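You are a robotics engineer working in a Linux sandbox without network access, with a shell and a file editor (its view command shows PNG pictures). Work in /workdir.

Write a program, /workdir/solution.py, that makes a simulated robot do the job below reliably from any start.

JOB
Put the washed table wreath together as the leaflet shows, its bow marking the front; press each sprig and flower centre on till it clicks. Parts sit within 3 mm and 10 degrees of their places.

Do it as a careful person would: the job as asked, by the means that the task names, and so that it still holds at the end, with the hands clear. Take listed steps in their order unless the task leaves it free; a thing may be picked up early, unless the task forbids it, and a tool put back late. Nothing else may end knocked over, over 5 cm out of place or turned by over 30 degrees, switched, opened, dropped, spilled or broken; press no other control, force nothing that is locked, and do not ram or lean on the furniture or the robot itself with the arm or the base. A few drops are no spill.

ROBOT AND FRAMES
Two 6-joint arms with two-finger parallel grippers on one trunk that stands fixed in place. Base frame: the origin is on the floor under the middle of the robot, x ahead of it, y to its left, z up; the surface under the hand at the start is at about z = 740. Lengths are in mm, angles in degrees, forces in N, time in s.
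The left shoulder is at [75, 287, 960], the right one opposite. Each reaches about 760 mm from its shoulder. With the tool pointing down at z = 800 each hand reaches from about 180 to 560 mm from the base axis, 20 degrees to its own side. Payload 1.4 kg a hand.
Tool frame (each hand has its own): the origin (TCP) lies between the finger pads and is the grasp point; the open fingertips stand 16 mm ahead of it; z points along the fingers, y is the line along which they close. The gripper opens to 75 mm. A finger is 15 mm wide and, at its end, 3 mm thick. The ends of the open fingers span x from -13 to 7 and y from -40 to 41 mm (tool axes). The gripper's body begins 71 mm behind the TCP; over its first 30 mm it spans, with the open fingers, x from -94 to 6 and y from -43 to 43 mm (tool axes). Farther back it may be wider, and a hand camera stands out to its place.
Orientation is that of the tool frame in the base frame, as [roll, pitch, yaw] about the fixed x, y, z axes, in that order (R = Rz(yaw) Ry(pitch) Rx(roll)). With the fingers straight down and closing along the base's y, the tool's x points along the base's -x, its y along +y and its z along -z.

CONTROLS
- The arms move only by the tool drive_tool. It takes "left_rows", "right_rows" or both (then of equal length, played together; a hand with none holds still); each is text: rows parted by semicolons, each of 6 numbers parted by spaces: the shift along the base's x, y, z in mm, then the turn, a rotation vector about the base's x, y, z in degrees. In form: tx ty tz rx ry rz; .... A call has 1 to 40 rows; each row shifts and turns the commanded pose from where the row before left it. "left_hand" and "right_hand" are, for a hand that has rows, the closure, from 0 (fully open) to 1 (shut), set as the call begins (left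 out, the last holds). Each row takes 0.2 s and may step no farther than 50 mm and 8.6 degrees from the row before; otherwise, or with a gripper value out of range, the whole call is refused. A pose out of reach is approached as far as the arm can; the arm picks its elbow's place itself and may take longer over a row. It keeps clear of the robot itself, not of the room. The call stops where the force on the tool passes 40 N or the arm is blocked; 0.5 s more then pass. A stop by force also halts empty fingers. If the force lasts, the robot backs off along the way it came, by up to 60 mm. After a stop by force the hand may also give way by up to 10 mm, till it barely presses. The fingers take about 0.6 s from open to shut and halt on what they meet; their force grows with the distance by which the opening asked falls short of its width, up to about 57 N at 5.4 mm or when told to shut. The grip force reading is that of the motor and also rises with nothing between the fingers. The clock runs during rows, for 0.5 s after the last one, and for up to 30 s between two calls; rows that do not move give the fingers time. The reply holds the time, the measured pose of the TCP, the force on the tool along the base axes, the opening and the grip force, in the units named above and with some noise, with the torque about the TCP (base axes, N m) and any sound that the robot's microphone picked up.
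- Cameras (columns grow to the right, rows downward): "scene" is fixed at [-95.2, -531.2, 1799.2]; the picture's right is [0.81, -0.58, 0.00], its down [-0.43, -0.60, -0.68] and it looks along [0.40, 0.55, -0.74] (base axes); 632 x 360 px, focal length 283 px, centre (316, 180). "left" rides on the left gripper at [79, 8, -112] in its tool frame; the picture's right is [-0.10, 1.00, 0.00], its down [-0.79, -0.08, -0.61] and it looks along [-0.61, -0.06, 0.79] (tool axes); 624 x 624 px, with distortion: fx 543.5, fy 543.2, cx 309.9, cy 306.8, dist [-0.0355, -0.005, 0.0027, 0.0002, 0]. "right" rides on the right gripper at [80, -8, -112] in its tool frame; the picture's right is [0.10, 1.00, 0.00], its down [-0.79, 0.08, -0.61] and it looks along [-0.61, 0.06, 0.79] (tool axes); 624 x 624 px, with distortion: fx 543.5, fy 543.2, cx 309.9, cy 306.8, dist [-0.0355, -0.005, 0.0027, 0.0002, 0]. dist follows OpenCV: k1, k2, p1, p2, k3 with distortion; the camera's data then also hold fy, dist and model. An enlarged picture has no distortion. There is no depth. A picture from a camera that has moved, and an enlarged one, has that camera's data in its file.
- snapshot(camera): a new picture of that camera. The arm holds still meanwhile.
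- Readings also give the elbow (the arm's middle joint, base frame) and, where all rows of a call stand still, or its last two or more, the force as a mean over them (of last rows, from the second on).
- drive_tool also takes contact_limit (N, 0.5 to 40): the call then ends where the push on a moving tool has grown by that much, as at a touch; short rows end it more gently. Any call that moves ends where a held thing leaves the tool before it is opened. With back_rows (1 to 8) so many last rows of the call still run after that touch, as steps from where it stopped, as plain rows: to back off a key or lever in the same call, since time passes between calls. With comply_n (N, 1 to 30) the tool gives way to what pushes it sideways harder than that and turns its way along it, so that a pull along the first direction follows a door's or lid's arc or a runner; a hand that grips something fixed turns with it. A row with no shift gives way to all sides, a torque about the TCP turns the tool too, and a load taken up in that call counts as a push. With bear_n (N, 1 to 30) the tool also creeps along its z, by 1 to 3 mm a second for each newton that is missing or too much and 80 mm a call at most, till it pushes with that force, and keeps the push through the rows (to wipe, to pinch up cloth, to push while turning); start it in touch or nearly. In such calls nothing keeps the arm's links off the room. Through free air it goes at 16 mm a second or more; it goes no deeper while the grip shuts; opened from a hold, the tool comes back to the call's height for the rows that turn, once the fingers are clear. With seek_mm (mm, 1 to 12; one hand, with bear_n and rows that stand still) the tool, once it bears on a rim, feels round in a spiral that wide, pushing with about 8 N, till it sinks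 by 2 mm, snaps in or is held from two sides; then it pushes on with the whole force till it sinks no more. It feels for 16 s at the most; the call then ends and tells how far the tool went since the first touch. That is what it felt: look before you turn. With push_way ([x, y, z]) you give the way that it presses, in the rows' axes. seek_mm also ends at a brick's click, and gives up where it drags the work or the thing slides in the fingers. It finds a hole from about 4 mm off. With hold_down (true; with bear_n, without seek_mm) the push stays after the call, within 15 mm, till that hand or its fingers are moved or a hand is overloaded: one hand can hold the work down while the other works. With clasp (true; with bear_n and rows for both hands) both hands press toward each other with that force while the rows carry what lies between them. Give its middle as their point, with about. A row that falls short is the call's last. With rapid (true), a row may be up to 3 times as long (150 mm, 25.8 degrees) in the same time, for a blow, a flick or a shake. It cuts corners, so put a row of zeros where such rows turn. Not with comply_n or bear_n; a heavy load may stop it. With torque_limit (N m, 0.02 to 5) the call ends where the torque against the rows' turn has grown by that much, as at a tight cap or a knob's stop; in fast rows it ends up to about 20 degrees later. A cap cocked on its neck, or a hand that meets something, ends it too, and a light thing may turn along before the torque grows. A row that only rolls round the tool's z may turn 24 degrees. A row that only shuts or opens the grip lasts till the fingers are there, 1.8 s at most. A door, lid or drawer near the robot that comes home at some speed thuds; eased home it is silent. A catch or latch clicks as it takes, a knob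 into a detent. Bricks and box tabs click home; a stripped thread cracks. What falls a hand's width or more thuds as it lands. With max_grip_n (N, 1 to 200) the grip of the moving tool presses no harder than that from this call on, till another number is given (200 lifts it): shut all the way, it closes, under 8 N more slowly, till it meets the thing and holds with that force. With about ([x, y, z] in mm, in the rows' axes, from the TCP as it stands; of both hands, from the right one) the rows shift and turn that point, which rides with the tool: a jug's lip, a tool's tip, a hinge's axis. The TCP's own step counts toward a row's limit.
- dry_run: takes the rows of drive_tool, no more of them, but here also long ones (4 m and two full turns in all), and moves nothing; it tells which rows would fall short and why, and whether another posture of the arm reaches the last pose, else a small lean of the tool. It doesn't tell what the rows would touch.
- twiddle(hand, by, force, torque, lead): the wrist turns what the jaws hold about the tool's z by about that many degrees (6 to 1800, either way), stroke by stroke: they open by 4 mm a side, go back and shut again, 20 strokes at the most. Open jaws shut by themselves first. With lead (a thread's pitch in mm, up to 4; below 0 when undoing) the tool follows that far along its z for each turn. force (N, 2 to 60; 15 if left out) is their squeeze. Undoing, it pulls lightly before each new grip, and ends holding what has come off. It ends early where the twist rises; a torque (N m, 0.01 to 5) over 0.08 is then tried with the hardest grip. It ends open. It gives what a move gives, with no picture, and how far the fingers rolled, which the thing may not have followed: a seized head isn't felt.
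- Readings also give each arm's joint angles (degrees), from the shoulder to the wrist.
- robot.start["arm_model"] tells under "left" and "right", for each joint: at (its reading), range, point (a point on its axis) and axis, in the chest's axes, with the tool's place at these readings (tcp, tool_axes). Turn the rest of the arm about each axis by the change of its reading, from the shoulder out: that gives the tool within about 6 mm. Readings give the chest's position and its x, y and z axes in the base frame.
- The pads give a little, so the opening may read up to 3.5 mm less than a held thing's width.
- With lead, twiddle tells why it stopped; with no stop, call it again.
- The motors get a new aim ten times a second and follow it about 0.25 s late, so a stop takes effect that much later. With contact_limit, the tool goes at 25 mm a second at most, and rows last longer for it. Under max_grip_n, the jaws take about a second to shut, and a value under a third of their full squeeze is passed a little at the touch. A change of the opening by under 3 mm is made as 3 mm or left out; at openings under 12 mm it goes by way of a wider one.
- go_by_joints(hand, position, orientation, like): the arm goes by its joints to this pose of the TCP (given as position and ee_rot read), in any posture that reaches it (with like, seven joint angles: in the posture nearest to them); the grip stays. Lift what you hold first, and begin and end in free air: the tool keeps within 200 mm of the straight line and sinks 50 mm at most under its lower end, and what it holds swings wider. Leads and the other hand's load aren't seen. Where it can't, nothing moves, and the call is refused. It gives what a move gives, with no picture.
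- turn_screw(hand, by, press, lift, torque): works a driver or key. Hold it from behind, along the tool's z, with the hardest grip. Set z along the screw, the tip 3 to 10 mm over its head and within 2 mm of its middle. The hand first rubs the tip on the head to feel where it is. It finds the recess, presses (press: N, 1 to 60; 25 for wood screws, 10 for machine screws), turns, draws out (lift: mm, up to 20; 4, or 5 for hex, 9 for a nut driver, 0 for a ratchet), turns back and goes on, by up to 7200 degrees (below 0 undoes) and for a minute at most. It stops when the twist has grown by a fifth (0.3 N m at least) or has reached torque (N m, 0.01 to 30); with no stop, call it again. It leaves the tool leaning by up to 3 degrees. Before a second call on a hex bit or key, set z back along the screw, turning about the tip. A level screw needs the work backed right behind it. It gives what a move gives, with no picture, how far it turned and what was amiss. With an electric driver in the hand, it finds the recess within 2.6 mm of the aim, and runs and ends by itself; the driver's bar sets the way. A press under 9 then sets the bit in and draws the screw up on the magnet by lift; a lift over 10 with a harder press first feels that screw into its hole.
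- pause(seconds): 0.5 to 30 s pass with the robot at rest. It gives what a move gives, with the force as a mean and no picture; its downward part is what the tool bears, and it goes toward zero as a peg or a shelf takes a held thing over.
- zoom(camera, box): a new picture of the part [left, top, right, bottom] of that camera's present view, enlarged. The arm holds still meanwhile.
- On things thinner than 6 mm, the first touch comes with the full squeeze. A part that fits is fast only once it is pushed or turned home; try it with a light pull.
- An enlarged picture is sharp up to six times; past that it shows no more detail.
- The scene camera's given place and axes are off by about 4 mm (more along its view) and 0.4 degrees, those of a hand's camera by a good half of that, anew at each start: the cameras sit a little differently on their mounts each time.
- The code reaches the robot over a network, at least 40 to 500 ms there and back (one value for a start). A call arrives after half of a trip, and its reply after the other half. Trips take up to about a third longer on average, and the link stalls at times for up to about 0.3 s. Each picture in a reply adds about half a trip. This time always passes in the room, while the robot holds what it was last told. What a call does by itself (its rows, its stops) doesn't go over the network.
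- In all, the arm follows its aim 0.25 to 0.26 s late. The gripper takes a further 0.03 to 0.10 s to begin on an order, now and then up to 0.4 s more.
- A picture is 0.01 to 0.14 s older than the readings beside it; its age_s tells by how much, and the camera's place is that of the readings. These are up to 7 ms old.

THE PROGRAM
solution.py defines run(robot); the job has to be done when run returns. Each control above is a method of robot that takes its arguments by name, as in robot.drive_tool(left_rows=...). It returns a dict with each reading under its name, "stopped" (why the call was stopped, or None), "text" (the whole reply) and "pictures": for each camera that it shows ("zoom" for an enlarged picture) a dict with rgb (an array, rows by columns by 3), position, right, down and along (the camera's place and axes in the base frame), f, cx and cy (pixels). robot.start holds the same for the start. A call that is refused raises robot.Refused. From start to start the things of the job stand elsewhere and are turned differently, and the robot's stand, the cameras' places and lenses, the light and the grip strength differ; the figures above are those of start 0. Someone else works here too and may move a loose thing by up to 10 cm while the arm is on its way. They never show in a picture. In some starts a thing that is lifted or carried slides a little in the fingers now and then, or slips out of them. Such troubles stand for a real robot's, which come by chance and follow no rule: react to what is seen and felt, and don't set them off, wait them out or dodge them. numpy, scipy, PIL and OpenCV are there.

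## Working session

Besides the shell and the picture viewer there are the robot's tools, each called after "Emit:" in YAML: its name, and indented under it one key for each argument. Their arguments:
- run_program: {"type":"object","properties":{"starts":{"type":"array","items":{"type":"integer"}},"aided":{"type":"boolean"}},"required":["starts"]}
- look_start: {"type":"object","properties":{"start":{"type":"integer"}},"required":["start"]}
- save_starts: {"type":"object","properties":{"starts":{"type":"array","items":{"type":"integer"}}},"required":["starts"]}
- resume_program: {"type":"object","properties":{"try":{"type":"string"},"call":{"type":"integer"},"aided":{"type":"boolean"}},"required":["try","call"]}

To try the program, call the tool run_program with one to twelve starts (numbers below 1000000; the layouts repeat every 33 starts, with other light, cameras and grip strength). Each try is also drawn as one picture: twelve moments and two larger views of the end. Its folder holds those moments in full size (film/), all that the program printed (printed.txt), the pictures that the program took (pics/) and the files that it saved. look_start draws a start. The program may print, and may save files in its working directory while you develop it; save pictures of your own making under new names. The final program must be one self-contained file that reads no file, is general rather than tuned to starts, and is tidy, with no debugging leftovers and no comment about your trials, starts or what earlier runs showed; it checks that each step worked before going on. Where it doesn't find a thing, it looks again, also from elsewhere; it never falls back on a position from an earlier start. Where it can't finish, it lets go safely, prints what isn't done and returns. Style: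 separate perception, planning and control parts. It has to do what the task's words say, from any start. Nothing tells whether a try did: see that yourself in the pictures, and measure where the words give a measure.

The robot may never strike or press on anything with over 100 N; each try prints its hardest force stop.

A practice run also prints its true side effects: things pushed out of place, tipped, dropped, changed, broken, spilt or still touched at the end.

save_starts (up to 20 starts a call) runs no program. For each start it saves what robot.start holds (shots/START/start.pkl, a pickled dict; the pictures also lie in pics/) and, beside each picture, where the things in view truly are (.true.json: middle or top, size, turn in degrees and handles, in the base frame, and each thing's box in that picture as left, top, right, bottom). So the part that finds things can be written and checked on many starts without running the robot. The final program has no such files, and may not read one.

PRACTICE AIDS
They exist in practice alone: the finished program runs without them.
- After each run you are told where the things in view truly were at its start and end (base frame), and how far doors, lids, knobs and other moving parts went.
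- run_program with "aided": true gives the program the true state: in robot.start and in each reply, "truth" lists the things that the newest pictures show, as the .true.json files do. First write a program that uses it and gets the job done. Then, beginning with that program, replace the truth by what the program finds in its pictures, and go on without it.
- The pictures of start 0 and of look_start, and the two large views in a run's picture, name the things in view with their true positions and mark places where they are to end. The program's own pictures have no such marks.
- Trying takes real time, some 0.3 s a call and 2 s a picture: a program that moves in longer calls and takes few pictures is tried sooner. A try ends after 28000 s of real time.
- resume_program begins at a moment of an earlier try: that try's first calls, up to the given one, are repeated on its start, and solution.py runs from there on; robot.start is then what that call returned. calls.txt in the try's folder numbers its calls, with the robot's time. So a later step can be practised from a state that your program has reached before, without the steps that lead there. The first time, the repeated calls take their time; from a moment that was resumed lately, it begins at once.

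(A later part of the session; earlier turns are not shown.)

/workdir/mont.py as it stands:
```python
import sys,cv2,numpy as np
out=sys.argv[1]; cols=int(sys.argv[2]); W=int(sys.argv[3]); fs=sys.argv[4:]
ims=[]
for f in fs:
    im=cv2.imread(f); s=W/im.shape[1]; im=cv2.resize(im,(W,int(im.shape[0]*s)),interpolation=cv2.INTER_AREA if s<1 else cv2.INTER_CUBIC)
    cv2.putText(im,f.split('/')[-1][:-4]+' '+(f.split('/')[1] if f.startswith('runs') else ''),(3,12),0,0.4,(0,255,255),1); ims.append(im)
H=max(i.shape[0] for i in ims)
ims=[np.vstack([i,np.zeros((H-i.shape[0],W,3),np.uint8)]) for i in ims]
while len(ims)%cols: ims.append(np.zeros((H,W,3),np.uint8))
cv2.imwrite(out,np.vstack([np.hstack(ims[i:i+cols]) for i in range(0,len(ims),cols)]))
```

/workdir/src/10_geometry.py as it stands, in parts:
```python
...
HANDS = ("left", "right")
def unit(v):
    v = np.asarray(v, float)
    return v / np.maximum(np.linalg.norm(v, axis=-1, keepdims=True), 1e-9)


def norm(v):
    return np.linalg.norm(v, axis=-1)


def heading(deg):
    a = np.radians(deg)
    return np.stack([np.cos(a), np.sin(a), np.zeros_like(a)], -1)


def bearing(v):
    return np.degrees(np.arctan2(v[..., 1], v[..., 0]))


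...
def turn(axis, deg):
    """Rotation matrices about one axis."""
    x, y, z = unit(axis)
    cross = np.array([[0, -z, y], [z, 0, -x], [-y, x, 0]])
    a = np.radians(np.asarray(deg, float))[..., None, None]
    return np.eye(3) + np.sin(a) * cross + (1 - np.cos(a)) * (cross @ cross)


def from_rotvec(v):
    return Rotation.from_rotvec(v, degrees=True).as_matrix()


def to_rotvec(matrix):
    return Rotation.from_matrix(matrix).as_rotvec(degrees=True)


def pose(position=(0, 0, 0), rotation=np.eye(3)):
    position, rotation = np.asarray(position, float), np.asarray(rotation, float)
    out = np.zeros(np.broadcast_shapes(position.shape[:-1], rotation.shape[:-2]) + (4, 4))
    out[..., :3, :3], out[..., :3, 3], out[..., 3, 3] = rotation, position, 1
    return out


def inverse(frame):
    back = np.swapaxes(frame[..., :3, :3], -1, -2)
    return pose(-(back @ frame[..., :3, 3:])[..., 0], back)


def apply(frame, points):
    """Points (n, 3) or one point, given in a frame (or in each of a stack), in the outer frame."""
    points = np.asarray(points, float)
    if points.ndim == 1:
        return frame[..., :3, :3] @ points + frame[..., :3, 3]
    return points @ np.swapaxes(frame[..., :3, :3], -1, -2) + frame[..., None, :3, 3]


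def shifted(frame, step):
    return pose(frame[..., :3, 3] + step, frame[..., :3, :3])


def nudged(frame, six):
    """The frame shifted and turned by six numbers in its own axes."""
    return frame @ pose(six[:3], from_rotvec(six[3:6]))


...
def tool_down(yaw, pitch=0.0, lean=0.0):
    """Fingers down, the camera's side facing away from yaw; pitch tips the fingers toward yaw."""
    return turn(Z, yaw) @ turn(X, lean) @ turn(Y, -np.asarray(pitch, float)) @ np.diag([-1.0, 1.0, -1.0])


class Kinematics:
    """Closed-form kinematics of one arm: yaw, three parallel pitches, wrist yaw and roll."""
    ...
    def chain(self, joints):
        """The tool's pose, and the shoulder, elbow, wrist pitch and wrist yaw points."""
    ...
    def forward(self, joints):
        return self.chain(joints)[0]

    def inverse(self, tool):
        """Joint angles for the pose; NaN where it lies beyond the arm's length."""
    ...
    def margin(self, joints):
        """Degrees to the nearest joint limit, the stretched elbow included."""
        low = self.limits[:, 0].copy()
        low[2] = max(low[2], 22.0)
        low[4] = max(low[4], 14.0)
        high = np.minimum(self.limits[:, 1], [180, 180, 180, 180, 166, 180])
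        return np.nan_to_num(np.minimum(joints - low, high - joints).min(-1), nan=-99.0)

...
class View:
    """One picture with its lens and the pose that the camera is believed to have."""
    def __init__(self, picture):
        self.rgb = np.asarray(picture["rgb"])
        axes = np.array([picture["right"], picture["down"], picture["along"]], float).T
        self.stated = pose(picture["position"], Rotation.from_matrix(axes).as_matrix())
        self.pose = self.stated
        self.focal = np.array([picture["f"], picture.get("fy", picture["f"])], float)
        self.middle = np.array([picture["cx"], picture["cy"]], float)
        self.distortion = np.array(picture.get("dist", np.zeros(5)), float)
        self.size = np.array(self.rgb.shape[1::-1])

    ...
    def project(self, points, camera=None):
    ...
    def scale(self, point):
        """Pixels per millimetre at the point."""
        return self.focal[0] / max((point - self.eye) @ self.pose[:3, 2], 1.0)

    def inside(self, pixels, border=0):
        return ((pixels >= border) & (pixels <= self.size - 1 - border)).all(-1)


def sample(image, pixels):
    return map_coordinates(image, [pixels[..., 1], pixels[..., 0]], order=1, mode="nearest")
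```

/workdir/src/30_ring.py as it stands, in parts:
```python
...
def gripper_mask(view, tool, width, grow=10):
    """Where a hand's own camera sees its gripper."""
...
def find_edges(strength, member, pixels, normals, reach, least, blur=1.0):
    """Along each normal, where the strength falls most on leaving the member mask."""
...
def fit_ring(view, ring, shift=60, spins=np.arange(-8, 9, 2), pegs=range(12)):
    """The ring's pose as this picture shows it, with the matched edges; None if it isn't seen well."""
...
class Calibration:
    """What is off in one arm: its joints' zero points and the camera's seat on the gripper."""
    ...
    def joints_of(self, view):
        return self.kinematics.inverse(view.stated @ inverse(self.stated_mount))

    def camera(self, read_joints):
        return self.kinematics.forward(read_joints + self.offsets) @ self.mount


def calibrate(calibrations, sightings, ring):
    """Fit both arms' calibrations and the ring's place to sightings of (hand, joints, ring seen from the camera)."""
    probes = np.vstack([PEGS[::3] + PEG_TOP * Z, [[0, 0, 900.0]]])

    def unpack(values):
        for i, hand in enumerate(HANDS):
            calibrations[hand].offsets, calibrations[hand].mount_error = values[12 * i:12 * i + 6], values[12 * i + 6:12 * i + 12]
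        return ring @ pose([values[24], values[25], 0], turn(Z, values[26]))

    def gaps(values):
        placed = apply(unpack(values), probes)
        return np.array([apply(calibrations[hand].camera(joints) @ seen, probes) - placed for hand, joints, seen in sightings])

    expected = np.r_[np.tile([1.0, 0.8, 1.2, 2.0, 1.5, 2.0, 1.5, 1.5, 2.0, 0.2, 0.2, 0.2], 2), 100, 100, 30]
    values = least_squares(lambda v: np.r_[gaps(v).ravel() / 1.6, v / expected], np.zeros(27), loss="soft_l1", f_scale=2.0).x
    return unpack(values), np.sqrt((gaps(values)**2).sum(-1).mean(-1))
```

```bash
cd /workdir; cat > /tmp/t.py <<'E'
import pickle,sys,glob,time
for f in sorted(glob.glob('/workdir/src/[123]*.py')): exec(open(f).read())
np.set_printoptions(precision=2,suppress=True,linewidth=200)
ALL={}
for s in (0,1,7):
    st,log=pickle.load(open(f'runs/005_start{s}/log.pkl','rb'))
    t=[t for t in st['truth'] if 'ring' in t['name']][0]; ring=pose(np.r_[t['centre'][:2],0],turn(Z,t['yaw']-90))
    C={h:Calibration(Kinematics(st,h),View(st['pictures'][h])) for h in HANDS}; S=[]; E=[];E2=[]
    for r in log:
        v=View(r['pictures'][r['hand']]); f=fit_ring(v,ring); h=r['hand']
        S.append((h,C[h].joints_of(v),inverse(v.pose)@f[0],r['qcmd']))
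        im=cv2.GaussianBlur(v.rgb.astype(np.float32),(0,0),.7); strength=im[...,2]-im[...,0]; mem=(im[...,2]>.75*im[...,0]).astype(np.float32)*(im[...,1]>60)
        a=np.arange(0,360,3.); P=121*heading(a)+745*Z; eye=apply(inverse(f[0]),v.eye)
        u=v.project(apply(f[0],P)); n=unit(v.project(apply(f[0],P+heading(a)))-u); tt=unit(v.project(apply(f[0],P+heading(a+90)))-u); n2=tt[:,::-1]*[1,-1]; n=n2*np.sign((n*n2).sum(1))[:,None]
        e,ok=find_edges(strength,mem,u,n,8,10); ok&=v.inside(u,10)&(sample(gripper_mask(v,v.stated@inverse(C[h].stated_mount),75).astype(np.uint8),u)==0)
        far=(heading(a)*(eye-P)).sum(1)<0
        E.append((v,f[0],a[ok&far],e[ok&far],n[ok&far])); E2.append((v,f[0],a[ok&~far],e[ok&~far],n[ok&~far]))
    for EE in (E,E2):
        x=least_squares(lambda x:np.concatenate([((v.project(apply(F,x[0]*heading(a)+x[1]*Z))-e)*n).sum(1) for v,F,a,e,n in EE]),[121,745.],loss='cauchy',f_scale=.5)
        print('plate',x.x,np.median(abs(x.fun)),len(x.fun))
    ALL[s]=(C,S,ring)
    probes = np.vstack([PEGS[::3] + PEG_TOP * Z, [[0, 0, 900.0]]])
    for mode in (0,1,2):
      def gaps(v):
        for i,h in enumerate(HANDS): C[h].offsets,C[h].mount_error=v[12*i:12*i+6],v[12*i+6:12*i+12]
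        placed=apply(ring@pose([v[24],v[25],0],turn(Z,v[26])),probes); out=[]
        for h,q,seen,qc in S:
            seen=seen@pose(779*Z); seen=pose(seen[:3,3]*(1+v[27]),seen[:3,:3])@pose(-779*Z)
            dq=np.zeros(6)
            if mode>0: dq+=v[28:34]*np.tanh((qc-q)/.1)
            if mode>1:
                pts=C[h].kinematics.chain(q)[1]; rr=norm(pts[:,:2]-C[h].kinematics.base[:2]); tcp=norm(C[h].kinematics.forward(q)[:2,3]-C[h].kinematics.base[:2])
                dq[1]+=v[34]*(rr[2]+rr[1]*.6)/500; dq[2]+=v[35]*(rr[2]-rr[1])/250; dq[3]+=v[36]*(tcp-rr[2])/100
            out.append(apply(C[h].camera(q+dq)@seen,probes)-placed)
        return np.array(out)
      ex=np.r_[np.tile([1,1,1.2,2,1.5,2,1.5,1.5,2,.2,.2,.2],2),.4,.4,.4,.05,[.3]*6,1,1,1]
      x=least_squares(lambda v:np.r_[gaps(v).ravel()/1.6,v/ex],np.zeros(37)).x
      print(s,mode,'scale',round(x[27]*100,2),x[28:],'rms',round(np.sqrt((gaps(x)**2).sum(-1).mean()),2),x[6:9],x[18:21])
E
time python3 /tmp/t.py
```

```text
plate [120.98 751.  ] 0.15156989250938174 1651
plate [120.95 751.2 ] 0.19240596523393771 114
0 0 scale -0.01 [0. 0. 0. 0. 0. 0. 0. 0. 0.] rms 1.44 [-1.57 -1.53  2.24] [-1.22  0.03 -1.33]
0 1 scale -0.14 [-0.12  0.03  0.05  0.02  0.01  0.04  0.    0.    0.  ] rms 1.2 [-1.46 -1.08  1.45] [-0.94  0.62 -1.95]
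0 2 scale 0.01 [-0.12  0.02  0.05  0.03 -0.    0.04  0.22 -0.16  0.19] rms 1.17 [-1.45 -1.4   1.44] [-0.93  0.41 -2.11]
plate [121.21 750.88] 0.2005417801112448 1396
plate [121.17 750.95] 0.16198874699300594 26
1 0 scale -0.85 [0. 0. 0. 0. 0. 0. 0. 0. 0.] rms 1.3 [ 0.42 -0.41 -1.36] [ 1.84 -0.36 -1.18]
1 1 scale -1.07 [-0.12 -0.03 -0.05 -0.05  0.   -0.05  0.    0.    0.  ] rms 1.04 [ 0.47  0.24 -1.87] [ 1.87 -0.05 -1.72]
1 2 scale -1.05 [-0.12 -0.03 -0.05 -0.04 -0.01 -0.05 -0.07  0.65  0.18] rms 1.01 [ 0.56  0.04 -1.71] [ 1.86 -0.36 -1.57]
plate [121.14 750.95] 0.19972334486744261 1498
plate [121.19 748.82] 0.2217454248900912 32
7 0 scale -1.54 [0. 0. 0. 0. 0. 0. 0. 0. 0.] rms 1.68 [-1.27 -1.13  0.05] [ 0.9  -0.42 -0.69]
7 1 scale -1.79 [-0.08  0.07 -0.04  0.08  0.04  0.04  0.    0.    0.  ] rms 1.25 [-1.14 -0.38  0.22] [ 0.96 -0.   -0.54]
7 2 scale -1.66 [-0.09  0.02 -0.02  0.06  0.04  0.01  0.55  0.89 -0.09] rms 1.09 [-1.34 -0.03 -0.16] [ 1.04  0.42 -0.9 ]
real	0m25.037s
user	0m29.801s
sys	0m0.278s
```

```bash
cd /workdir; cat > /tmp/t.py <<'E'
import pickle,sys,glob,time
for f in sorted(glob.glob('/workdir/src/[123]*.py')): exec(open(f).read())
np.set_printoptions(precision=3,suppress=True,linewidth=200)
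for s in (0,1,7):
    st,log=pickle.load(open(f'runs/005_start{s}/log.pkl','rb'))
    t=[t for t in st['truth'] if 'ring' in t['name']][0]; ring=pose(np.r_[t['centre'][:2],0],turn(Z,t['yaw']-90))
    for h in HANDS:
        S=[]
        for r in log:
            if r['hand']!=h: continue
            v=View(r['pictures'][h]); f=fit_ring(v,ring); S.append((v,f[0],f[1]))
        f0,m0,d0=v.focal.copy(),v.middle.copy(),v.distortion.copy()
        def res(x):
            out=[]
            for i,(v,F,(P,N,E)) in enumerate(S):
                v.focal=f0*(1+x[0]/100); v.middle=m0+x[1:3]; v.distortion=d0+[x[3],0,0,0,0]
                out.append(((v.project(apply(nudged(F@pose(779*Z),x[5+6*i:11+6*i])@pose(-779*Z),P))-E)*N).sum(1)+x[4])
            return np.concatenate(out)
        x0=np.zeros(5+6*len(S)); r=least_squares(res,x0,loss='soft_l1',f_scale=.3,x_scale='jac')
        print(s,h,r.x[:5],np.median(abs(res(x0))),np.median(abs(r.fun)),np.sqrt(np.diag(np.linalg.inv(r.jac.T@r.jac))[:5])*.3)
E
time python3 /tmp/t.py
```

```text
0 left [-0.123 -0.528 -0.506  0.001 -0.03 ] 0.13699723170739392 0.1356992150250623 [0.041 0.133 0.448 0.001 0.005]
0 right [-0.322 -0.169 -3.255  0.007 -0.097] 0.21325922592840418 0.20144853573995297 [0.045 0.142 0.615 0.002 0.006]
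1 left [-0.383 -0.859 -2.672  0.004 -0.175] 0.2711657211030684 0.22008551613005028 [0.041 0.155 0.618 0.002 0.006]
1 right [-0.314 -0.118 -2.245  0.007 -0.205] 0.29859046514816173 0.2465589471753793 [0.057 0.159 0.628 0.002 0.007]
7 left [-0.358 -0.479 -3.784  0.008 -0.21 ] 0.2998859541653034 0.23654381406473848 [0.044 0.154 0.609 0.002 0.006]
7 right [-0.394 -0.663 -3.249  0.006 -0.119] 0.2169385156112607 0.20412705805835524 [0.049 0.151 0.608 0.002 0.006]
real	0m20.383s
user	0m30.671s
sys	0m0.224s
```

```bash
cd /workdir; sed -i 's/self.middle = np.array(\[picture\["cx"\], picture\["cy"\]\], float)/self.middle = np.array([picture["cx"], picture["cy"]], float) - 0.5/' src/10_geometry.py
sed -i 's/^def calibrate(calibrations, sightings, ring):/def calibrate(calibrations, sightings, ring, slack=(100, 100, 30)):/; s/0.2, 0.2, 0.2\], 2), 100, 100, 30\]/0.2, 0.2, 0.2], 2), slack]/' src/30_ring.py
cat > ex_arm.py <<'E'

import pickle
np.set_printoptions(precision=1,suppress=True,linewidth=200)
LAG=np.array([.2,.7,.45,.25,.3,.3])
LOG=[]
class Arm:
    def __init__(s,robot,hand):
        s.robot,s.hand=robot,hand; st=robot.start
        s.kin=Kinematics(st,hand); s.cal=Calibration(s.kin,View(st['pictures'][hand]))
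        s.absorb(st); s.aim=s.kin.forward(s.read); s.goal=s.read.copy(); s.lag=np.zeros(6)
    def absorb(s,r):
        h=s.hand; s.reply=r
        s.read=s.kin.inverse(pose(r[h+'_position'],Rotation.from_euler('xyz',r[h+'_ee_rot'],degrees=True).as_matrix()))
        s.width=r[h+'_width']; s.force=np.array(r[h+'_force'])
    @property
    def tool(s): return s.kin.forward(s.read+s.cal.offsets)
    def joints_for(s,T): return s.kin.inverse(T)-s.cal.offsets
    def resync(s): s.aim=s.kin.forward(s.read); s.goal=s.read.copy(); s.lag=np.zeros(6)
    def send(s,qs,closure=None,tag='',**kw):
        rows=[]
        for T in s.kin.forward(np.array(qs)):
            rows.append(np.r_[T[:3,3]-s.aim[:3,3],to_rotvec(T[:3,:3]@s.aim[:3,:3].T)]); s.aim=T
        if closure is not None: kw[s.hand+'_hand']=closure
        r=s.robot.drive_tool(**{s.hand+'_rows':';'.join(' '.join('%.3f'%v for v in x) for x in rows)},**kw)
        s.absorb(r); r['tag']=tag; r['tool']=s.tool; r['qcmd']=qs[-1]; r['hand']=s.hand; r['read']=s.read; LOG.append(r)
        ex={k:v for k,v in r.items() if k not in KNOWN and not k.startswith(('left_','right_','chest')) and 'joints allow' not in k}
        if r['stopped'] or ex: print('  !',tag,r['stopped'],ex)
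        return r
    def follow(s,qs,ff=1.0,**kw):
        out=[]
        for q in qs:
            d=q-s.goal; s.lag=np.clip(s.lag+d*3,-LAG,LAG)*ff; s.goal=q; out.append(q+s.lag)
        return s.send(out,**kw)
    def swing(s,T,**kw):
        q=s.joints_for(T); assert s.kin.margin(q)>0,(q,)
        n=int(np.ceil(max(np.abs(q-s.goal).max()/3,np.abs(q-s.goal).sum()/7,2)))
        qs=[s.goal+(q-s.goal)*t for t in np.linspace(0,1,n+1)[1:]]
        for i in range(0,n,40): r=s.follow(qs[i:i+40],**kw)
        return r
    def line(s,T,step=8,**kw):
        A=s.kin.forward(s.goal+s.cal.offsets); d=T[:3,3]-A[:3,3]; w=to_rotvec(T[:3,:3]@A[:3,:3].T)
        n=int(np.ceil(max(norm(d)/step,norm(w)/4,1)))
        qs=[s.joints_for(pose(A[:3,3]+d*t,from_rotvec(w*t)@A[:3,:3])) for t in np.linspace(0,1,n+1)[1:]]
        assert s.kin.margin(np.array(qs)).min()>0
        return s.follow(qs,**kw)
    def grip(s,width,n=5,**kw):
        q=s.kin.inverse(s.aim); return s.send([q]*n,closure=1-width/75,**kw)
    def look(s,box=None,tag=''):
        r=s.robot.zoom(camera=s.hand,box=[int(b) for b in box]) if box is not None else s.robot.snapshot(camera=s.hand)
        p=list(r['pictures'].values())[0]; v=View(p); v.joints=s.cal.joints_of(v); v.pose=s.cal.camera(v.joints); v.truth=r.get('truth')
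        LOG.append(dict(tag='pic '+tag,hand=s.hand,pic=p,pose=v.pose,truth=v.truth,tools={a.hand:a.tool for a in ARMS.values()},widths={a.hand:a.width for a in ARMS.values()})); return v
    def look_at(s,P,span,tag=''):
        v=View(s.robot.start['pictures'][s.hand]); v.pose=s.cal.camera(s.read); u=v.project(P); h=max(52,span*v.scale(P)/2); u=np.clip(u,h,624-h)
        return s.look([u[0]-h,u[1]-h,u[0]+h,u[1]+h],tag)
KNOWN={'stopped','text','time_s','truth','pictures','tag','tool','qcmd','hand','read'}
ARMS={}
def viewing(arm,target,dist,R,pixel=(0,-120)):
    M=arm.cal.mount; d=M[:3,:3]@unit([pixel[0],pixel[1],543.])
    return pose(np.asarray(target,float)-R@(M[:3,3]+d*dist),R)
HOME={'left':pose([240,300,980],tool_down(-10)),'right':pose([250,-270,980],tool_down(15))}
def setup(robot):
    for h in HANDS: ARMS[h]=Arm(robot,h)
    for h in HANDS: ARMS[h].swing(HOME[h])
    r=ARMS['left'].look(); T=robot.start['truth']+r.truth
    t=[t for t in T if 'ring' in t['name']][0]; ring=pose(np.r_[t['centre'][:2],0],turn(Z,t['yaw']-90)); S=[]
    for h in HANDS:
        a=ARMS[h]; az=bearing(ring[:3,3]-a.kin.base)
        for roll,pitch,lean,dist in[(-85,-10,10,260),(-45,15,25,330),(-10,0,-15,250),(20,25,5,320),(50,-5,-25,280),(90,0,-20,330)]:
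            T=viewing(a,ring[:3,3]+765*Z,dist,tool_down(az+roll,pitch,lean))
            if a.kin.margin(a.joints_for(T))<2 or T[2,3]<845: print('skip',roll); continue
            a.swing(T); v=a.look(); f=fit_ring(v,ring)
            if f: S.append((h,v.joints,inverse(v.pose)@f[0]))
        a.swing(HOME[h])
    ring,e=calibrate({h:ARMS[h].cal for h in HANDS},S,ring,(.4,.4,.4)); print('cal',e)
    return ring
def truth(name,near,r=None):
    T=(r or [x for x in LOG if x.get('truth')][-1])['truth']; c=[t for t in T if name in t['name']]
    if not c: return None
    t=min(c,key=lambda t:norm(np.array(t['centre'])-near)); return t['centre'],t['yaw'],t['tilt']
def dump(robot): pickle.dump((robot.start,LOG,{h:(ARMS[h].cal.offsets,ARMS[h].cal.mount_error) for h in HANDS}),open('log.pkl','wb'))
def run(robot):
    try: body(robot)
    finally: dump(robot)
E
cat > body.py <<'E'
def body(robot):
    ring=setup(robot); L,R=ARMS['left'],ARMS['right']
    S=np.array([409,377,774.]); G=pose(S+[0,0,14],tool_down(10))
    L.swing(shifted(G,90*Z)); L.grip(55); L.look(tag='above')
    L.line(G); print('at grasp',L.tool[:3,3]-G[:3,3]); L.look(tag='around')
    L.grip(0,8); print('width',L.width,L.reply['left_grip_force'],L.tool[:3,3]-G[:3,3]); v=L.look(tag='gripped'); print(truth('leaf',S))
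    L.line(shifted(G,90*Z)); v=L.look(tag='lifted'); c=truth('leaf',S+90*Z); print(c,L.force,L.width)
    inhand=apply(inverse(L.tool),c[0]); print('in hand',inhand)
    pegs=apply(ring,PEGS); i=min([k for k in range(12) if LEAFLET[k]=='leaf'],key=lambda k:norm(pegs[k]-L.kin.base*[1,1,0])); P=pegs[i]+PEG_TOP*Z; print(i,P)
    Rt=tool_down(-40); T=pose(P+30.5*Z-Rt@inhand,Rt)
    R.swing(viewing(R,P+10*Z,260,tool_down(45,30),(0,-60)))
    L.swing(shifted(T,70*Z))
    for k in range(4):
        L.line(shifted(T,25*Z)); L.line(shifted(T,4*Z),step=4); print('approach',L.tool[:3,3]-T[:3,3],truth('leaf',P+30*Z,L.reply))
    L.look(tag='over'); R.look_at(P+15*Z,90,'over'); print(truth('leaf',P+30*Z))
    q=L.kin.inverse(L.aim)
    r=L.send([q]*3,bear_n=20,seek_mm=5,push_way=[0,0,-1],tag='seek'); print(r['text'][:0],L.tool[:3,3]-T[:3,3],L.force)
    R.look_at(P+15*Z,90,'sought'); print(truth('leaf',P+30*Z),truth('ring',P))
    L.resync(); L.grip(50); print('opened',L.tool[:3,3]-T[:3,3],L.force); L.line(shifted(L.tool,60*Z)); print('up',L.tool[:3,3]-T[:3,3])
    R.look_at(P+15*Z,90,'left'); print(truth('leaf',P+30*Z),truth('ring',P))
E
cat > mk.sh <<'E'
cat src/[123]*.py ex_arm.py body.py > solution.py
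E
sh mk.sh
```

```text
(no output)
```

Emit:
run_program:
  starts: [0]
  aided: true

```text
start 0: the program ran to its end; ended at 157 s after 53 calls; force stops 0; side effects: none; picture: runs/007_start0/film.png
truly, at the start (base frame, mm): wreath ring middle [416.0, 20.0, 779.0], turned -139.0 degrees; plastic flower middle [555.0, -240.0, 758.0], turned -85.0 degrees; plastic flower middle [563.0, -330.0, 758.0], turned -85.0 degrees; plastic flower middle [485.0, -336.0, 758.0], turned -85.0 degrees; plastic flower middle [478.0, -247.0, 758.0], turned -85.0 degrees; battery candle middle [362.0, -246.0, 797.0], turned -85.0 degrees; berry sprig middle [653.0, 287.0, 755.0], turned -1.0 degrees; leaf sprig middle [553.0, 293.0, 774.0], turned -16.0 degrees; berry sprig middle [435.0, 260.0, 759.0], turned 80.0 degrees; leaf sprig middle [484.0, 350.0, 759.0], turned -44.0 degrees; berry sprig middle [421.0, 310.0, 759.0], turned -13.0 degrees; leaf sprig middle [262.0, 481.0, 755.0], turned 147.0 degrees; berry sprig middle [340.0, 360.0, 760.0], turned 94.0 degrees; leaf sprig middle [409.0, 377.0, 774.0], turned -43.0 degrees; white drying tray middle [452.0, -294.0, 750.0], turned -85.0 degrees; white drying tray middle [445.0, 335.0, 748.0], turned -90.0 degrees
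truly, at the end (base frame, mm): wreath ring middle [416.0, 20.0, 779.0], turned -139.0 degrees; plastic flower middle [555.0, -240.0, 758.0], turned -85.0 degrees; plastic flower middle [563.0, -330.0, 758.0], turned -85.0 degrees; plastic flower middle [485.0, -336.0, 758.0], turned -85.0 degrees; plastic flower middle [478.0, -247.0, 758.0], turned -85.0 degrees; battery candle middle [362.0, -246.0, 797.0], turned -85.0 degrees; berry sprig middle [653.0, 287.0, 755.0], turned -1.0 degrees; leaf sprig middle [553.0, 292.0, 774.0], turned -16.0 degrees; berry sprig middle [435.0, 259.0, 759.0], turned 80.0 degrees; leaf sprig middle [484.0, 348.0, 759.0], turned -44.0 degrees; berry sprig middle [421.0, 309.0, 759.0], turned -13.0 degrees; leaf sprig middle [262.0, 481.0, 755.0], turned 147.0 degrees; berry sprig middle [340.0, 352.0, 759.0], turned -86.0 degrees; leaf sprig middle [364.0, 145.0, 756.0], turned -156.0 degrees; white drying tray middle [445.0, 334.0, 748.0], turned -90.0 degrees; white drying tray middle [452.0, -294.0, 750.0], turned -85.0 degrees
skip -10
cal [2.3 1.5 2.4 1.  1.9 1.4 1.6 1.7 1.2 1.7 1.7]
at grasp [-0.8  1.5  0.1]
width 30.4 57.3 [-1.5  3.4 -0.3]
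([410.0, 374.0, 775.0], -38.0, 3)
([410.0, 374.0, 864.0], -38.0, 3) [ 0.4  0.7 -2.3] 30.1
in hand [-1.2 -6.8 13.8]
11 [376.3  99.9 779. ]
approach [-0.8  2.3  3.9] ([379.0, 109.0, 813.0], -88.0, 2)
approach [-0.9  2.   3.6] ([379.0, 109.0, 813.0], -88.0, 2)
approach [-1.1  2.2  4.3] ([379.0, 109.0, 814.0], -88.0, 2)
approach [-1.   1.7  3.3] ([379.0, 108.0, 813.0], -88.0, 2)
([379.0, 108.0, 813.0], -88.0, 2)
  ! seek None {'the left tool went since the first touch': [-1.3, 1.1, 0.1]}
 [ -1.    4.7 -14. ] [ 0.2 -2.9 12.9]
([378.0, 109.0, 797.0], -88.0, 1) ([416.0, 20.0, 779.0], -139.0, 0)
  !  None {'left hand out of reach, approached as far as the arm can': "row 1 (row 1: the arm can't take that pose from this posture; short by 0.0 mm and 3.0 degrees)"}
opened [ -1.9   4.5 -11.9] [-1.3  1.3  0.4]
up [-12.5  14.2  24.3]
([364.0, 145.0, 756.0], -156.0, 91) ([416.0, 20.0, 779.0], -139.0, 0)
```

```bash
cd /workdir; D=$(ls -d runs/*/ | tail -1); cat $D/printed.txt | cut -c1-400; python3 mont.py /tmp/a.png 4 400 $(ls $D/pics/*.png | tail -8)
```

```text
skip -10
cal [2.3 1.5 2.4 1.  1.9 1.4 1.6 1.7 1.2 1.7 1.7]
at grasp [-0.8  1.5  0.1]
width 30.4 57.3 [-1.5  3.4 -0.3]
([410.0, 374.0, 775.0], -38.0, 3)
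([410.0, 374.0, 864.0], -38.0, 3) [ 0.4  0.7 -2.3] 30.1
in hand [-1.2 -6.8 13.8]
11 [376.3  99.9 779. ]
approach [-0.8  2.3  3.9] ([379.0, 109.0, 813.0], -88.0, 2)
approach [-0.9  2.   3.6] ([379.0, 109.0, 813.0], -88.0, 2)
approach [-1.1  2.2  4.3] ([379.0, 109.0, 814.0], -88.0, 2)
approach [-1.   1.7  3.3] ([379.0, 108.0, 813.0], -88.0, 2)
([379.0, 108.0, 813.0], -88.0, 2)
  ! seek None {'the left tool went since the first touch': [-1.3, 1.1, 0.1]}
 [ -1.    4.7 -14. ] [ 0.2 -2.9 12.9]
([378.0, 109.0, 797.0], -88.0, 1) ([416.0, 20.0, 779.0], -139.0, 0)
  !  None {'left hand out of reach, approached as far as the arm can': "row 1 (row 1: the arm can't take that pose from this posture; short by 0.0 mm and 3.0 degrees)"}
opened [ -1.9   4.5 -11.9] [-1.3  1.3  0.4]
up [-12.5  14.2  24.3]
([364.0, 145.0, 756.0], -156.0, 91) ([416.0, 20.0, 779.0], -139.0, 0)
```

View /tmp/a.png

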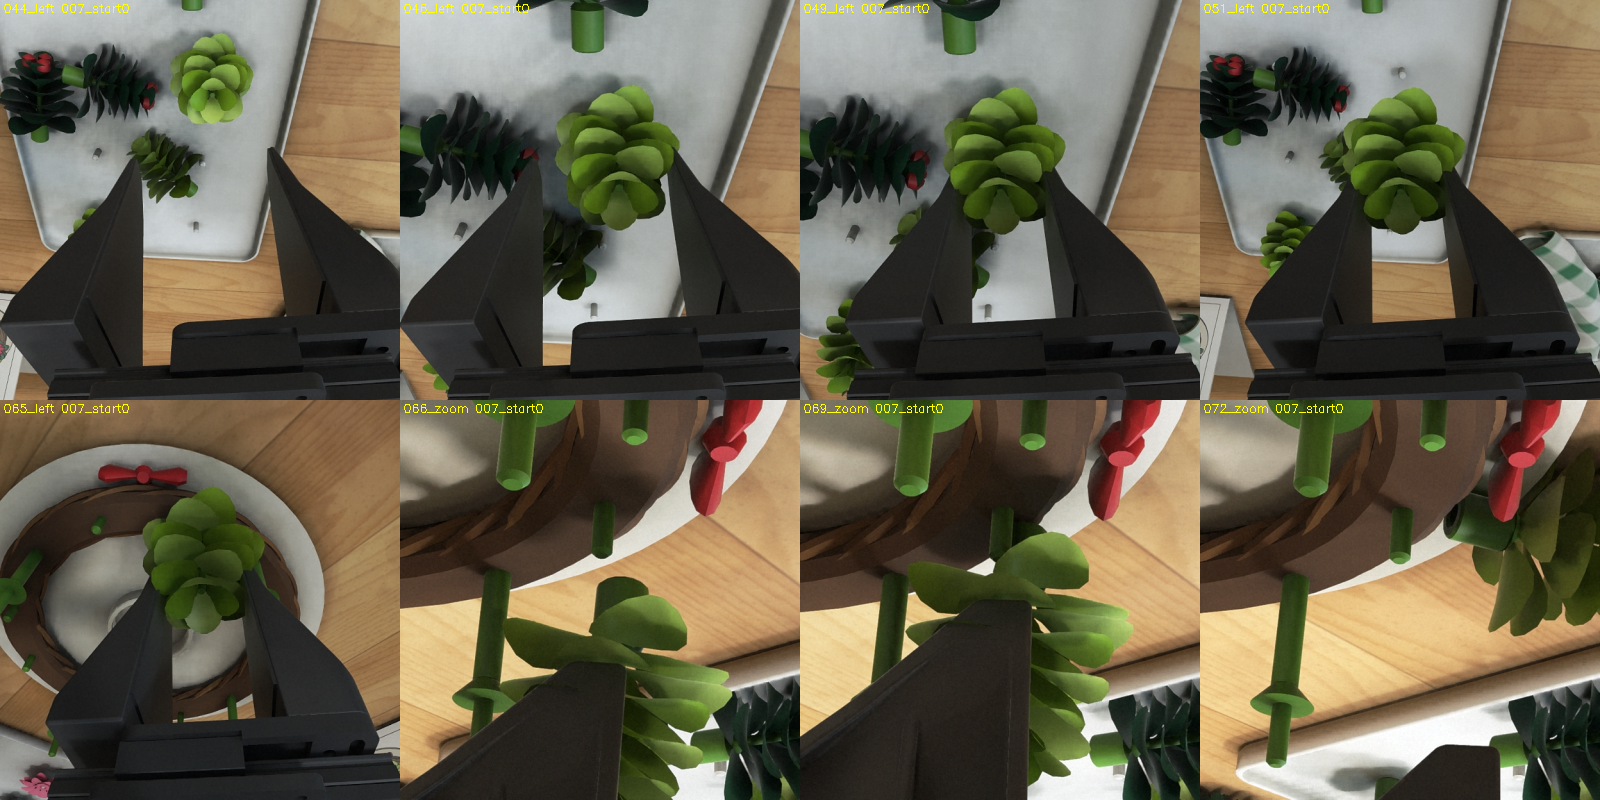

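```bash
cd /workdir; cat > /tmp/t.py <<'E'
import pickle,sys,glob,time
st,log,cal=pickle.load(open('runs/007_start0/log.pkl','rb'))
print(cal)
for r in [r for r in log if 'text' in r][-4:]:
    print(' | '.join(l for l in r['text'].split('\n') if not l.startswith(('right','chest','left_elbow','truth'))), r['qcmd'].round(1))
E
python3 /tmp/t.py; tail -8 runs/007_start0/calls.txt
```

```text
{'left': (array([-0.81377359, -0.42698439,  0.65451778,  0.52969794, -0.13967647,
       -0.72945474]), array([-1.70991449, -0.67478778,  2.4080666 ,  0.19236426, -0.06312921,
        0.03283951])), 'right': (array([ 0.89454649, -0.58875041,  0.95727253, -1.83691862,  0.72224946,
       -1.52829021]), array([-1.67472533,  1.16606234, -0.46429197, -0.14844757, -0.19313851,
       -0.08401967]))}
time_s: 132.8 | left_position: [380.1, 100.2, 825.7] | left_ee_rot: [179.8, 0.5, 139.5] | left_force: [-0.3, 0.4, 1.7] | left_moment: [0.0, 0.01, 0.03] | left_width: 29.9 | left_grip_force: 56.9 | left_joint angles: [32.9, 39.0, 0.0, 87.7, 52.7, 90.1, -7.6] | left joints allow a turn about the tool's z of: [20.0, -130.0] [33.2 39.9 87.7 52.6 90.3 -7.4]
time_s: 152.3 | left_position: [380.3, 103.2, 808.5] | left_ee_rot: [179.6, 2.8, 139.3] | left_force: [0.2, -2.9, 12.9] | left_mean force: [-0.05, -0.1, 10.0] | left_moment: [-0.04, 0.02, 0.02] | left_width: 29.9 | left_grip_force: 56.9 | left_joint angles: [32.5, 38.4, 0.0, 92.9, 46.0, 90.0, -8.1] | left joints allow a turn about the tool's z of: [20.0, -130.0] | the left tool went since the first touch: [-1.3, 1.1, 0.1] [33.2 39.9 87.7 52.6 90.3 -7.4]
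time_s: 154.3 | left_position: [379.4, 103.0, 810.6] | left_ee_rot: [179.7, 2.6, 139.4] | left_force: [-1.3, 1.3, 0.4] | left_mean force: [-1.81, 0.8, 0.5] | left_moment: [0.02, 0.01, -0.04] | left_width: 49.9 | left_grip_force: 0.0 | left_joint angles: [32.6, 38.2, 0.0, 92.7, 46.5, 89.9, -8.1] | left hand out of reach, approached as far as the arm can: row 1 (row 1: the arm can't take that pose from this posture; short by 0.0 mm and 3.0 degrees) | left joints allow a turn about the tool's z of: [10.0, -130.0] [32.5 38.4 92.9 45.9 90.  -8.2]
time_s: 156.7 | left_position: [369.0, 112.8, 847.0] | left_ee_rot: [179.7, 2.4, 139.4] | left_force: [0.8, -0.7, -3.1] | left_moment: [-0.02, -0.02, -0.05] | left_width: 49.9 | left_grip_force: 0.2 | left_joint angles: [32.2, 32.2, 0.0, 93.6, 51.8, 90.0, -8.4] | left joints allow a turn about the tool's z of: [30.0, -130.0] [32.7 32.6 85.6 58.3 89.7 -7.7]
46 132.8 s drive_tool
47 133.1 s snapshot
48 133.4 s zoom
49 152.3 s drive_tool
50 152.6 s zoom
51 154.3 s drive_tool
52 156.7 s drive_tool
53 156.9 s zoom
```

```bash
cd /workdir; cat > body.py <<'E'
def body(robot):
    ring=setup(robot); L,R=ARMS['left'],ARMS['right']
    S=np.array([409,383,774.]); G=pose(S+[0,0,16],tool_down(10))
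    L.swing(shifted(G,90*Z)); L.grip(55)
    L.line(G); L.grip(0,8); L.line(shifted(G,90*Z)); v=L.look(tag='lifted'); print(truth('leaf',S+90*Z))
    pegs=apply(ring,PEGS); P=pegs[11]+PEG_TOP*Z
    T=pose(P+46.5*Z,tool_down(-40))
    L.swing(shifted(T,70*Z)); L.line(shifted(T,20*Z)); L.line(shifted(T,4*Z),step=4); L.look(); c=truth('leaf',P+30*Z); print(c,L.tool[:3,3]-T[:3,3])
    T=pose(L.tool[:3,3]+P+30.5*Z-c[0],T[:3,:3])
    for d in [(x,0) for x in (-5,-3.5,-2,-1,0,1,2,3.5,5)]+[(0,y) for y in (-4,-3,-2,-1,1,2,3,4)]:
        A=shifted(T,[d[0],d[1],0]); L.line(shifted(A,16*Z)); L.line(shifted(A,2*Z),step=4); a=L.tool[:3,3]-T[:3,3]
        L.line(shifted(A,-7*Z),step=3); print(d,a,L.tool[:3,3]-T[:3,3],L.force,np.array(truth('leaf',P+30*Z,L.reply)[0])-P-30.5*Z,truth('leaf',P+30*Z,L.reply)[2])
    A=shifted(T,[5,0,0]); L.line(shifted(A,16*Z))
    L.line(shifted(A,-20*Z),step=3,contact_limit=5,tag='touch'); print('touch',L.tool[:3,3]-T[:3,3],L.force)
    L.resync(); L.send([L.read]*3); print('still',L.tool[:3,3]-T[:3,3],L.force)
    L.line(shifted(L.tool,20*Z)); print('up20',L.tool[:3,3]-T[:3,3],L.force)
    L.line(shifted(A,3*Z),step=4); print('down',L.tool[:3,3]-T[:3,3],L.force)
    L.send([L.kin.inverse(L.aim)]*10,bear_n=8,push_way=[0,0,-1],tag='bear'); print('bear',L.tool[:3,3]-T[:3,3],L.force)
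    L.resync(); L.send([L.read]*3); print('still',L.tool[:3,3]-T[:3,3],L.force)
    L.line(shifted(L.tool,20*Z)); print('up20',L.tool[:3,3]-T[:3,3],L.force)
    B=L.kin.forward(L.joints_for(shifted(T,[3,0,30])))
    r=robot.go_by_joints(hand='left',position=list(B[:3,3]),orientation=list(Rotation.from_matrix(B[:3,:3]).as_euler('xyz',degrees=True))); L.absorb(r); L.aim=B; L.goal=L.kin.inverse(B); L.lag*=0
    print('gbj',L.tool[:3,3]-T[:3,3])
    L.line(shifted(T,[3.5,0,2]),step=4); print('down',L.tool[:3,3]-T[:3,3],L.force)
    t=L.reply['time_s']; L.send([L.kin.inverse(L.aim)]*3,bear_n=25,seek_mm=5,push_way=[0,0,-1],tag='seek'); print('seek',L.reply['time_s']-t,L.tool[:3,3]-T[:3,3],L.force,truth('leaf',P+30*Z,L.reply))
    L.resync(); L.send([L.read]*3); print('still',L.tool[:3,3]-T[:3,3],L.force)
    L.grip(45); print('open',L.tool[:3,3]-T[:3,3],L.force)
    L.line(shifted(L.tool,50*Z)); print('up50',L.tool[:3,3]-T[:3,3],L.force)
    L.look(); print(truth('leaf',P+30*Z),truth('ring',P))
E
sh mk.sh
```

```text
(no output)
```

Emit:
run_program:
  starts: [0]
  aided: true

```text
start 0: the program ran to its end; ended at 232 s after 103 calls; force stops 0; side effects: none; picture: runs/008_start0/film.png
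truly, at the start (base frame, mm): wreath ring middle [416.0, 20.0, 779.0], turned -139.0 degrees; plastic flower middle [555.0, -240.0, 758.0], turned -85.0 degrees; plastic flower middle [563.0, -330.0, 758.0], turned -85.0 degrees; plastic flower middle [485.0, -336.0, 758.0], turned -85.0 degrees; plastic flower middle [478.0, -247.0, 758.0], turned -85.0 degrees; battery candle middle [362.0, -246.0, 797.0], turned -85.0 degrees; berry sprig middle [653.0, 287.0, 755.0], turned -1.0 degrees; leaf sprig middle [553.0, 293.0, 774.0], turned -16.0 degrees; berry sprig middle [435.0, 260.0, 759.0], turned 80.0 degrees; leaf sprig middle [484.0, 350.0, 759.0], turned -44.0 degrees; berry sprig middle [421.0, 310.0, 759.0], turned -13.0 degrees; leaf sprig middle [262.0, 481.0, 755.0], turned 147.0 degrees; berry sprig middle [340.0, 360.0, 760.0], turned 94.0 degrees; leaf sprig middle [409.0, 377.0, 774.0], turned -43.0 degrees; white drying tray middle [452.0, -294.0, 750.0], turned -85.0 degrees; white drying tray middle [445.0, 335.0, 748.0], turned -90.0 degrees
truly, at the end (base frame, mm): wreath ring middle [416.0, 20.0, 779.0], turned -139.0 degrees; plastic flower middle [555.0, -240.0, 758.0], turned -85.0 degrees; plastic flower middle [563.0, -330.0, 758.0], turned -85.0 degrees; plastic flower middle [485.0, -336.0, 758.0], turned -85.0 degrees; plastic flower middle [478.0, -247.0, 758.0], turned -85.0 degrees; battery candle middle [362.0, -246.0, 797.0], turned -85.0 degrees; berry sprig middle [434.0, 260.0, 759.0], turned 80.0 degrees; leaf sprig middle [484.0, 350.0, 759.0], turned -44.0 degrees; flower centre middle [349.0, -340.0, 752.0], turned -85.0 degrees; leaf sprig middle [262.0, 481.0, 755.0], turned 147.0 degrees; berry sprig middle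 [340.0, 360.0, 760.0], turned 94.0 degrees; flower centre middle [346.0, -434.0, 748.0], turned -46.0 degrees; leaf sprig middle [377.0, 99.0, 798.0], turned -91.0 degrees; white drying tray middle [445.0, 335.0, 748.0], turned -90.0 degrees; white drying tray middle [452.0, -294.0, 750.0], turned -85.0 degrees; wreath leaflet middle [762.0, -11.0, 873.0], turned -92.0 degrees
skip -10
cal [2.5 1.6 2.4 1.2 2.2 1.4 1.6 1.7 1.2 1.6 1.6]
([410.0, 377.0, 864.0], -42.0, 1)
([375.0, 102.0, 814.0], -92.0, 1) [-1.1  1.3  4.3]
(-5, 0) [-5.4  1.3  2.3] [-5.4  1.  -0.6] [ 0.8 -0.4  6.4] [-5.3  2.1 -0.5] 1
(-3.5, 0) [-4.2  2.1  2.6] [-3.9  2.2 -0.6] [ 1.6 -0.1  4.8] [-5.3  2.1 -0.5] 1
(-2, 0) [-2.2  1.6  2.7] [-2.2  1.9 -0.6] [ 1.  -0.7  4.6] [-3.3  1.1 -0.5] 1
(-1, 0) [-1.9  2.   2.3] [-1.   1.3 -0.5] [ 0.7 -1.4  5.2] [-2.3  0.1 -0.5] 1
(0, 0) [0.3 1.5 2.7] [ 1.2  0.6 -4.5] [0.3 0.1 2.2] [-0.3  0.1 -4.5] 1
(1, 0) [0.4 1.6 2.8] [ 1.4  0.8 -6.3] [ 1.4 -2.3  1.9] [-0.3  0.1 -6.5] 1
(2, 0) [1.5 1.1 2.5] [ 1.8  0.9 -5.4] [-1.2 -0.2  2.2] [ 0.7  0.1 -5.5] 1
(3.5, 0) [3.7 0.3 2.5] [ 2.1  0.7 -5.7] [-0.8 -0.4  2.6] [ 0.7  0.1 -5.5] 1
(5, 0) [4.5 0.5 1.7] [ 4.4  0.3 -0.2] [ 0.  -0.7  5.2] [ 2.7 -0.9  0.5] 1
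(0, -4) [-1.  -3.8  2.2] [-0.5 -4.1 -0.4] [-0.6  0.9  4.9] [-1.3 -3.9 -0.5] 1
(0, -3) [ 0.1 -2.9  3. ] [ 0.2 -2.9 -0.5] [-0.2  0.1  5.1] [-1.3 -2.9 -0.5] 1
(0, -2) [-0.1 -1.9  2.8] [ 0.3 -1.7 -0.5] [0.5 0.1 4.5] [-1.3 -2.9 -0.5] 0
(0, -1) [ 0.6 -1.1  2.9] [ 1.1 -1.  -1.1] [ 1.3 -0.9  2.9] [-0.3 -1.9 -0.5] 1
(0, 1) [0.3 0.4 3.2] [ 1.1  0.  -6.2] [ 2.  -1.5  0.7] [-0.3 -0.9 -6.5] 1
(0, 2) [0.7 1.3 2.6] [ 1.5  1.2 -6.1] [ 0.7 -1.6  2. ] [ 0.7  0.1 -6.5] 1
(0, 3) [1.  1.7 2.7] [ 2.   0.9 -2. ] [ 4.7 -3.2  4.7] [ 0.7  0.1 -1.5] 1
(0, 4) [0.8 3.1 2.5] [ 1.1  3.1 -0.5] [-0.1 -1.   4.5] [-0.3  2.1 -0.5] 0
  ! touch stopped in row 7 (left hand): the force on the tool changed by as much as was asked; the commanded pose now lies on the row's line, as far along as the tool got {'stopped in row 7 (left hand)': "the force on the tool changed by as much as was asked; the commanded pose now lies on the row's line, as far along as the tool got"}
touch [ 4.5 -0.5  0.5] [-0.9  0.2  0. ]
still [ 3.6 -0.1  0.6] [-1.1  0.3  0.1]
up20 [ 2.6 -0.1 18.4] [-0.5 -0.3 -2. ]
down [3.3 0.6 1.4] [-1.   1.2  1.4]
bear [ 2.8  0.2 -2.4] [ 1.6 -1.5  7.6]
still [ 2.8  0.2 -2.4] [ 0.4 -1.3  7.6]
up20 [1.7 1.8 0.3] [-5.5  3.1 -1.4]
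gbj [ 0.1  1.7 22.8]
down [2.9 0.2 1.3] [-0.2  0.4  1.5]
  ! seek None {'the left tool went since the first touch': [-1.2, -0.9, -0.3]}
seek 18.700000000000017 [ -0.   -2.9 -13.3] [ 3.9 -2.  11.5] ([376.0, 99.0, 797.0], -91.0, 2)
still [ -0.1  -2.9 -13.3] [ 3.6 -1.3 11.8]
open [  1.6  -2.6 -10.9] [0.1 0.3 1. ]
up50 [-5.7 -0.5 12.5] [-0.4  1.1 -3.3]
([377.0, 99.0, 798.0], -91.0, 0) ([416.0, 20.0, 779.0], -139.0, 0)
```

```bash
cd /workdir; D=$(ls -d runs/*/ | tail -1); head -22 $D/printed.txt | cut -c1-300
```

```text
skip -10
cal [2.5 1.6 2.4 1.2 2.2 1.4 1.6 1.7 1.2 1.6 1.6]
([410.0, 377.0, 864.0], -42.0, 1)
([375.0, 102.0, 814.0], -92.0, 1) [-1.1  1.3  4.3]
(-5, 0) [-5.4  1.3  2.3] [-5.4  1.  -0.6] [ 0.8 -0.4  6.4] [-5.3  2.1 -0.5] 1
(-3.5, 0) [-4.2  2.1  2.6] [-3.9  2.2 -0.6] [ 1.6 -0.1  4.8] [-5.3  2.1 -0.5] 1
(-2, 0) [-2.2  1.6  2.7] [-2.2  1.9 -0.6] [ 1.  -0.7  4.6] [-3.3  1.1 -0.5] 1
(-1, 0) [-1.9  2.   2.3] [-1.   1.3 -0.5] [ 0.7 -1.4  5.2] [-2.3  0.1 -0.5] 1
(0, 0) [0.3 1.5 2.7] [ 1.2  0.6 -4.5] [0.3 0.1 2.2] [-0.3  0.1 -4.5] 1
(1, 0) [0.4 1.6 2.8] [ 1.4  0.8 -6.3] [ 1.4 -2.3  1.9] [-0.3  0.1 -6.5] 1
(2, 0) [1.5 1.1 2.5] [ 1.8  0.9 -5.4] [-1.2 -0.2  2.2] [ 0.7  0.1 -5.5] 1
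(3.5, 0) [3.7 0.3 2.5] [ 2.1  0.7 -5.7] [-0.8 -0.4  2.6] [ 0.7  0.1 -5.5] 1
(5, 0) [4.5 0.5 1.7] [ 4.4  0.3 -0.2] [ 0.  -0.7  5.2] [ 2.7 -0.9  0.5] 1
(0, -4) [-1.  -3.8  2.2] [-0.5 -4.1 -0.4] [-0.6  0.9  4.9] [-1.3 -3.9 -0.5] 1
(0, -3) [ 0.1 -2.9  3. ] [ 0.2 -2.9 -0.5] [-0.2  0.1  5.1] [-1.3 -2.9 -0.5] 1
(0, -2) [-0.1 -1.9  2.8] [ 0.3 -1.7 -0.5] [0.5 0.1 4.5] [-1.3 -2.9 -0.5] 0
(0, -1) [ 0.6 -1.1  2.9] [ 1.1 -1.  -1.1] [ 1.3 -0.9  2.9] [-0.3 -1.9 -0.5] 1
(0, 1) [0.3 0.4 3.2] [ 1.1  0.  -6.2] [ 2.  -1.5  0.7] [-0.3 -0.9 -6.5] 1
(0, 2) [0.7 1.3 2.6] [ 1.5  1.2 -6.1] [ 0.7 -1.6  2. ] [ 0.7  0.1 -6.5] 1
(0, 3) [1.  1.7 2.7] [ 2.   0.9 -2. ] [ 4.7 -3.2  4.7] [ 0.7  0.1 -1.5] 1
(0, 4) [0.8 3.1 2.5] [ 1.1  3.1 -0.5] [-0.1 -1.   4.5] [-0.3  2.1 -0.5] 0
  ! touch stopped in row 7 (left hand): the force on the tool changed by as much as was asked; the commanded pose now lies on the row's line, as far along as the tool got {'stopped in row 7 (left hand)': "the force on the tool changed by as much as was asked; the commanded pose now lies on the row's
```

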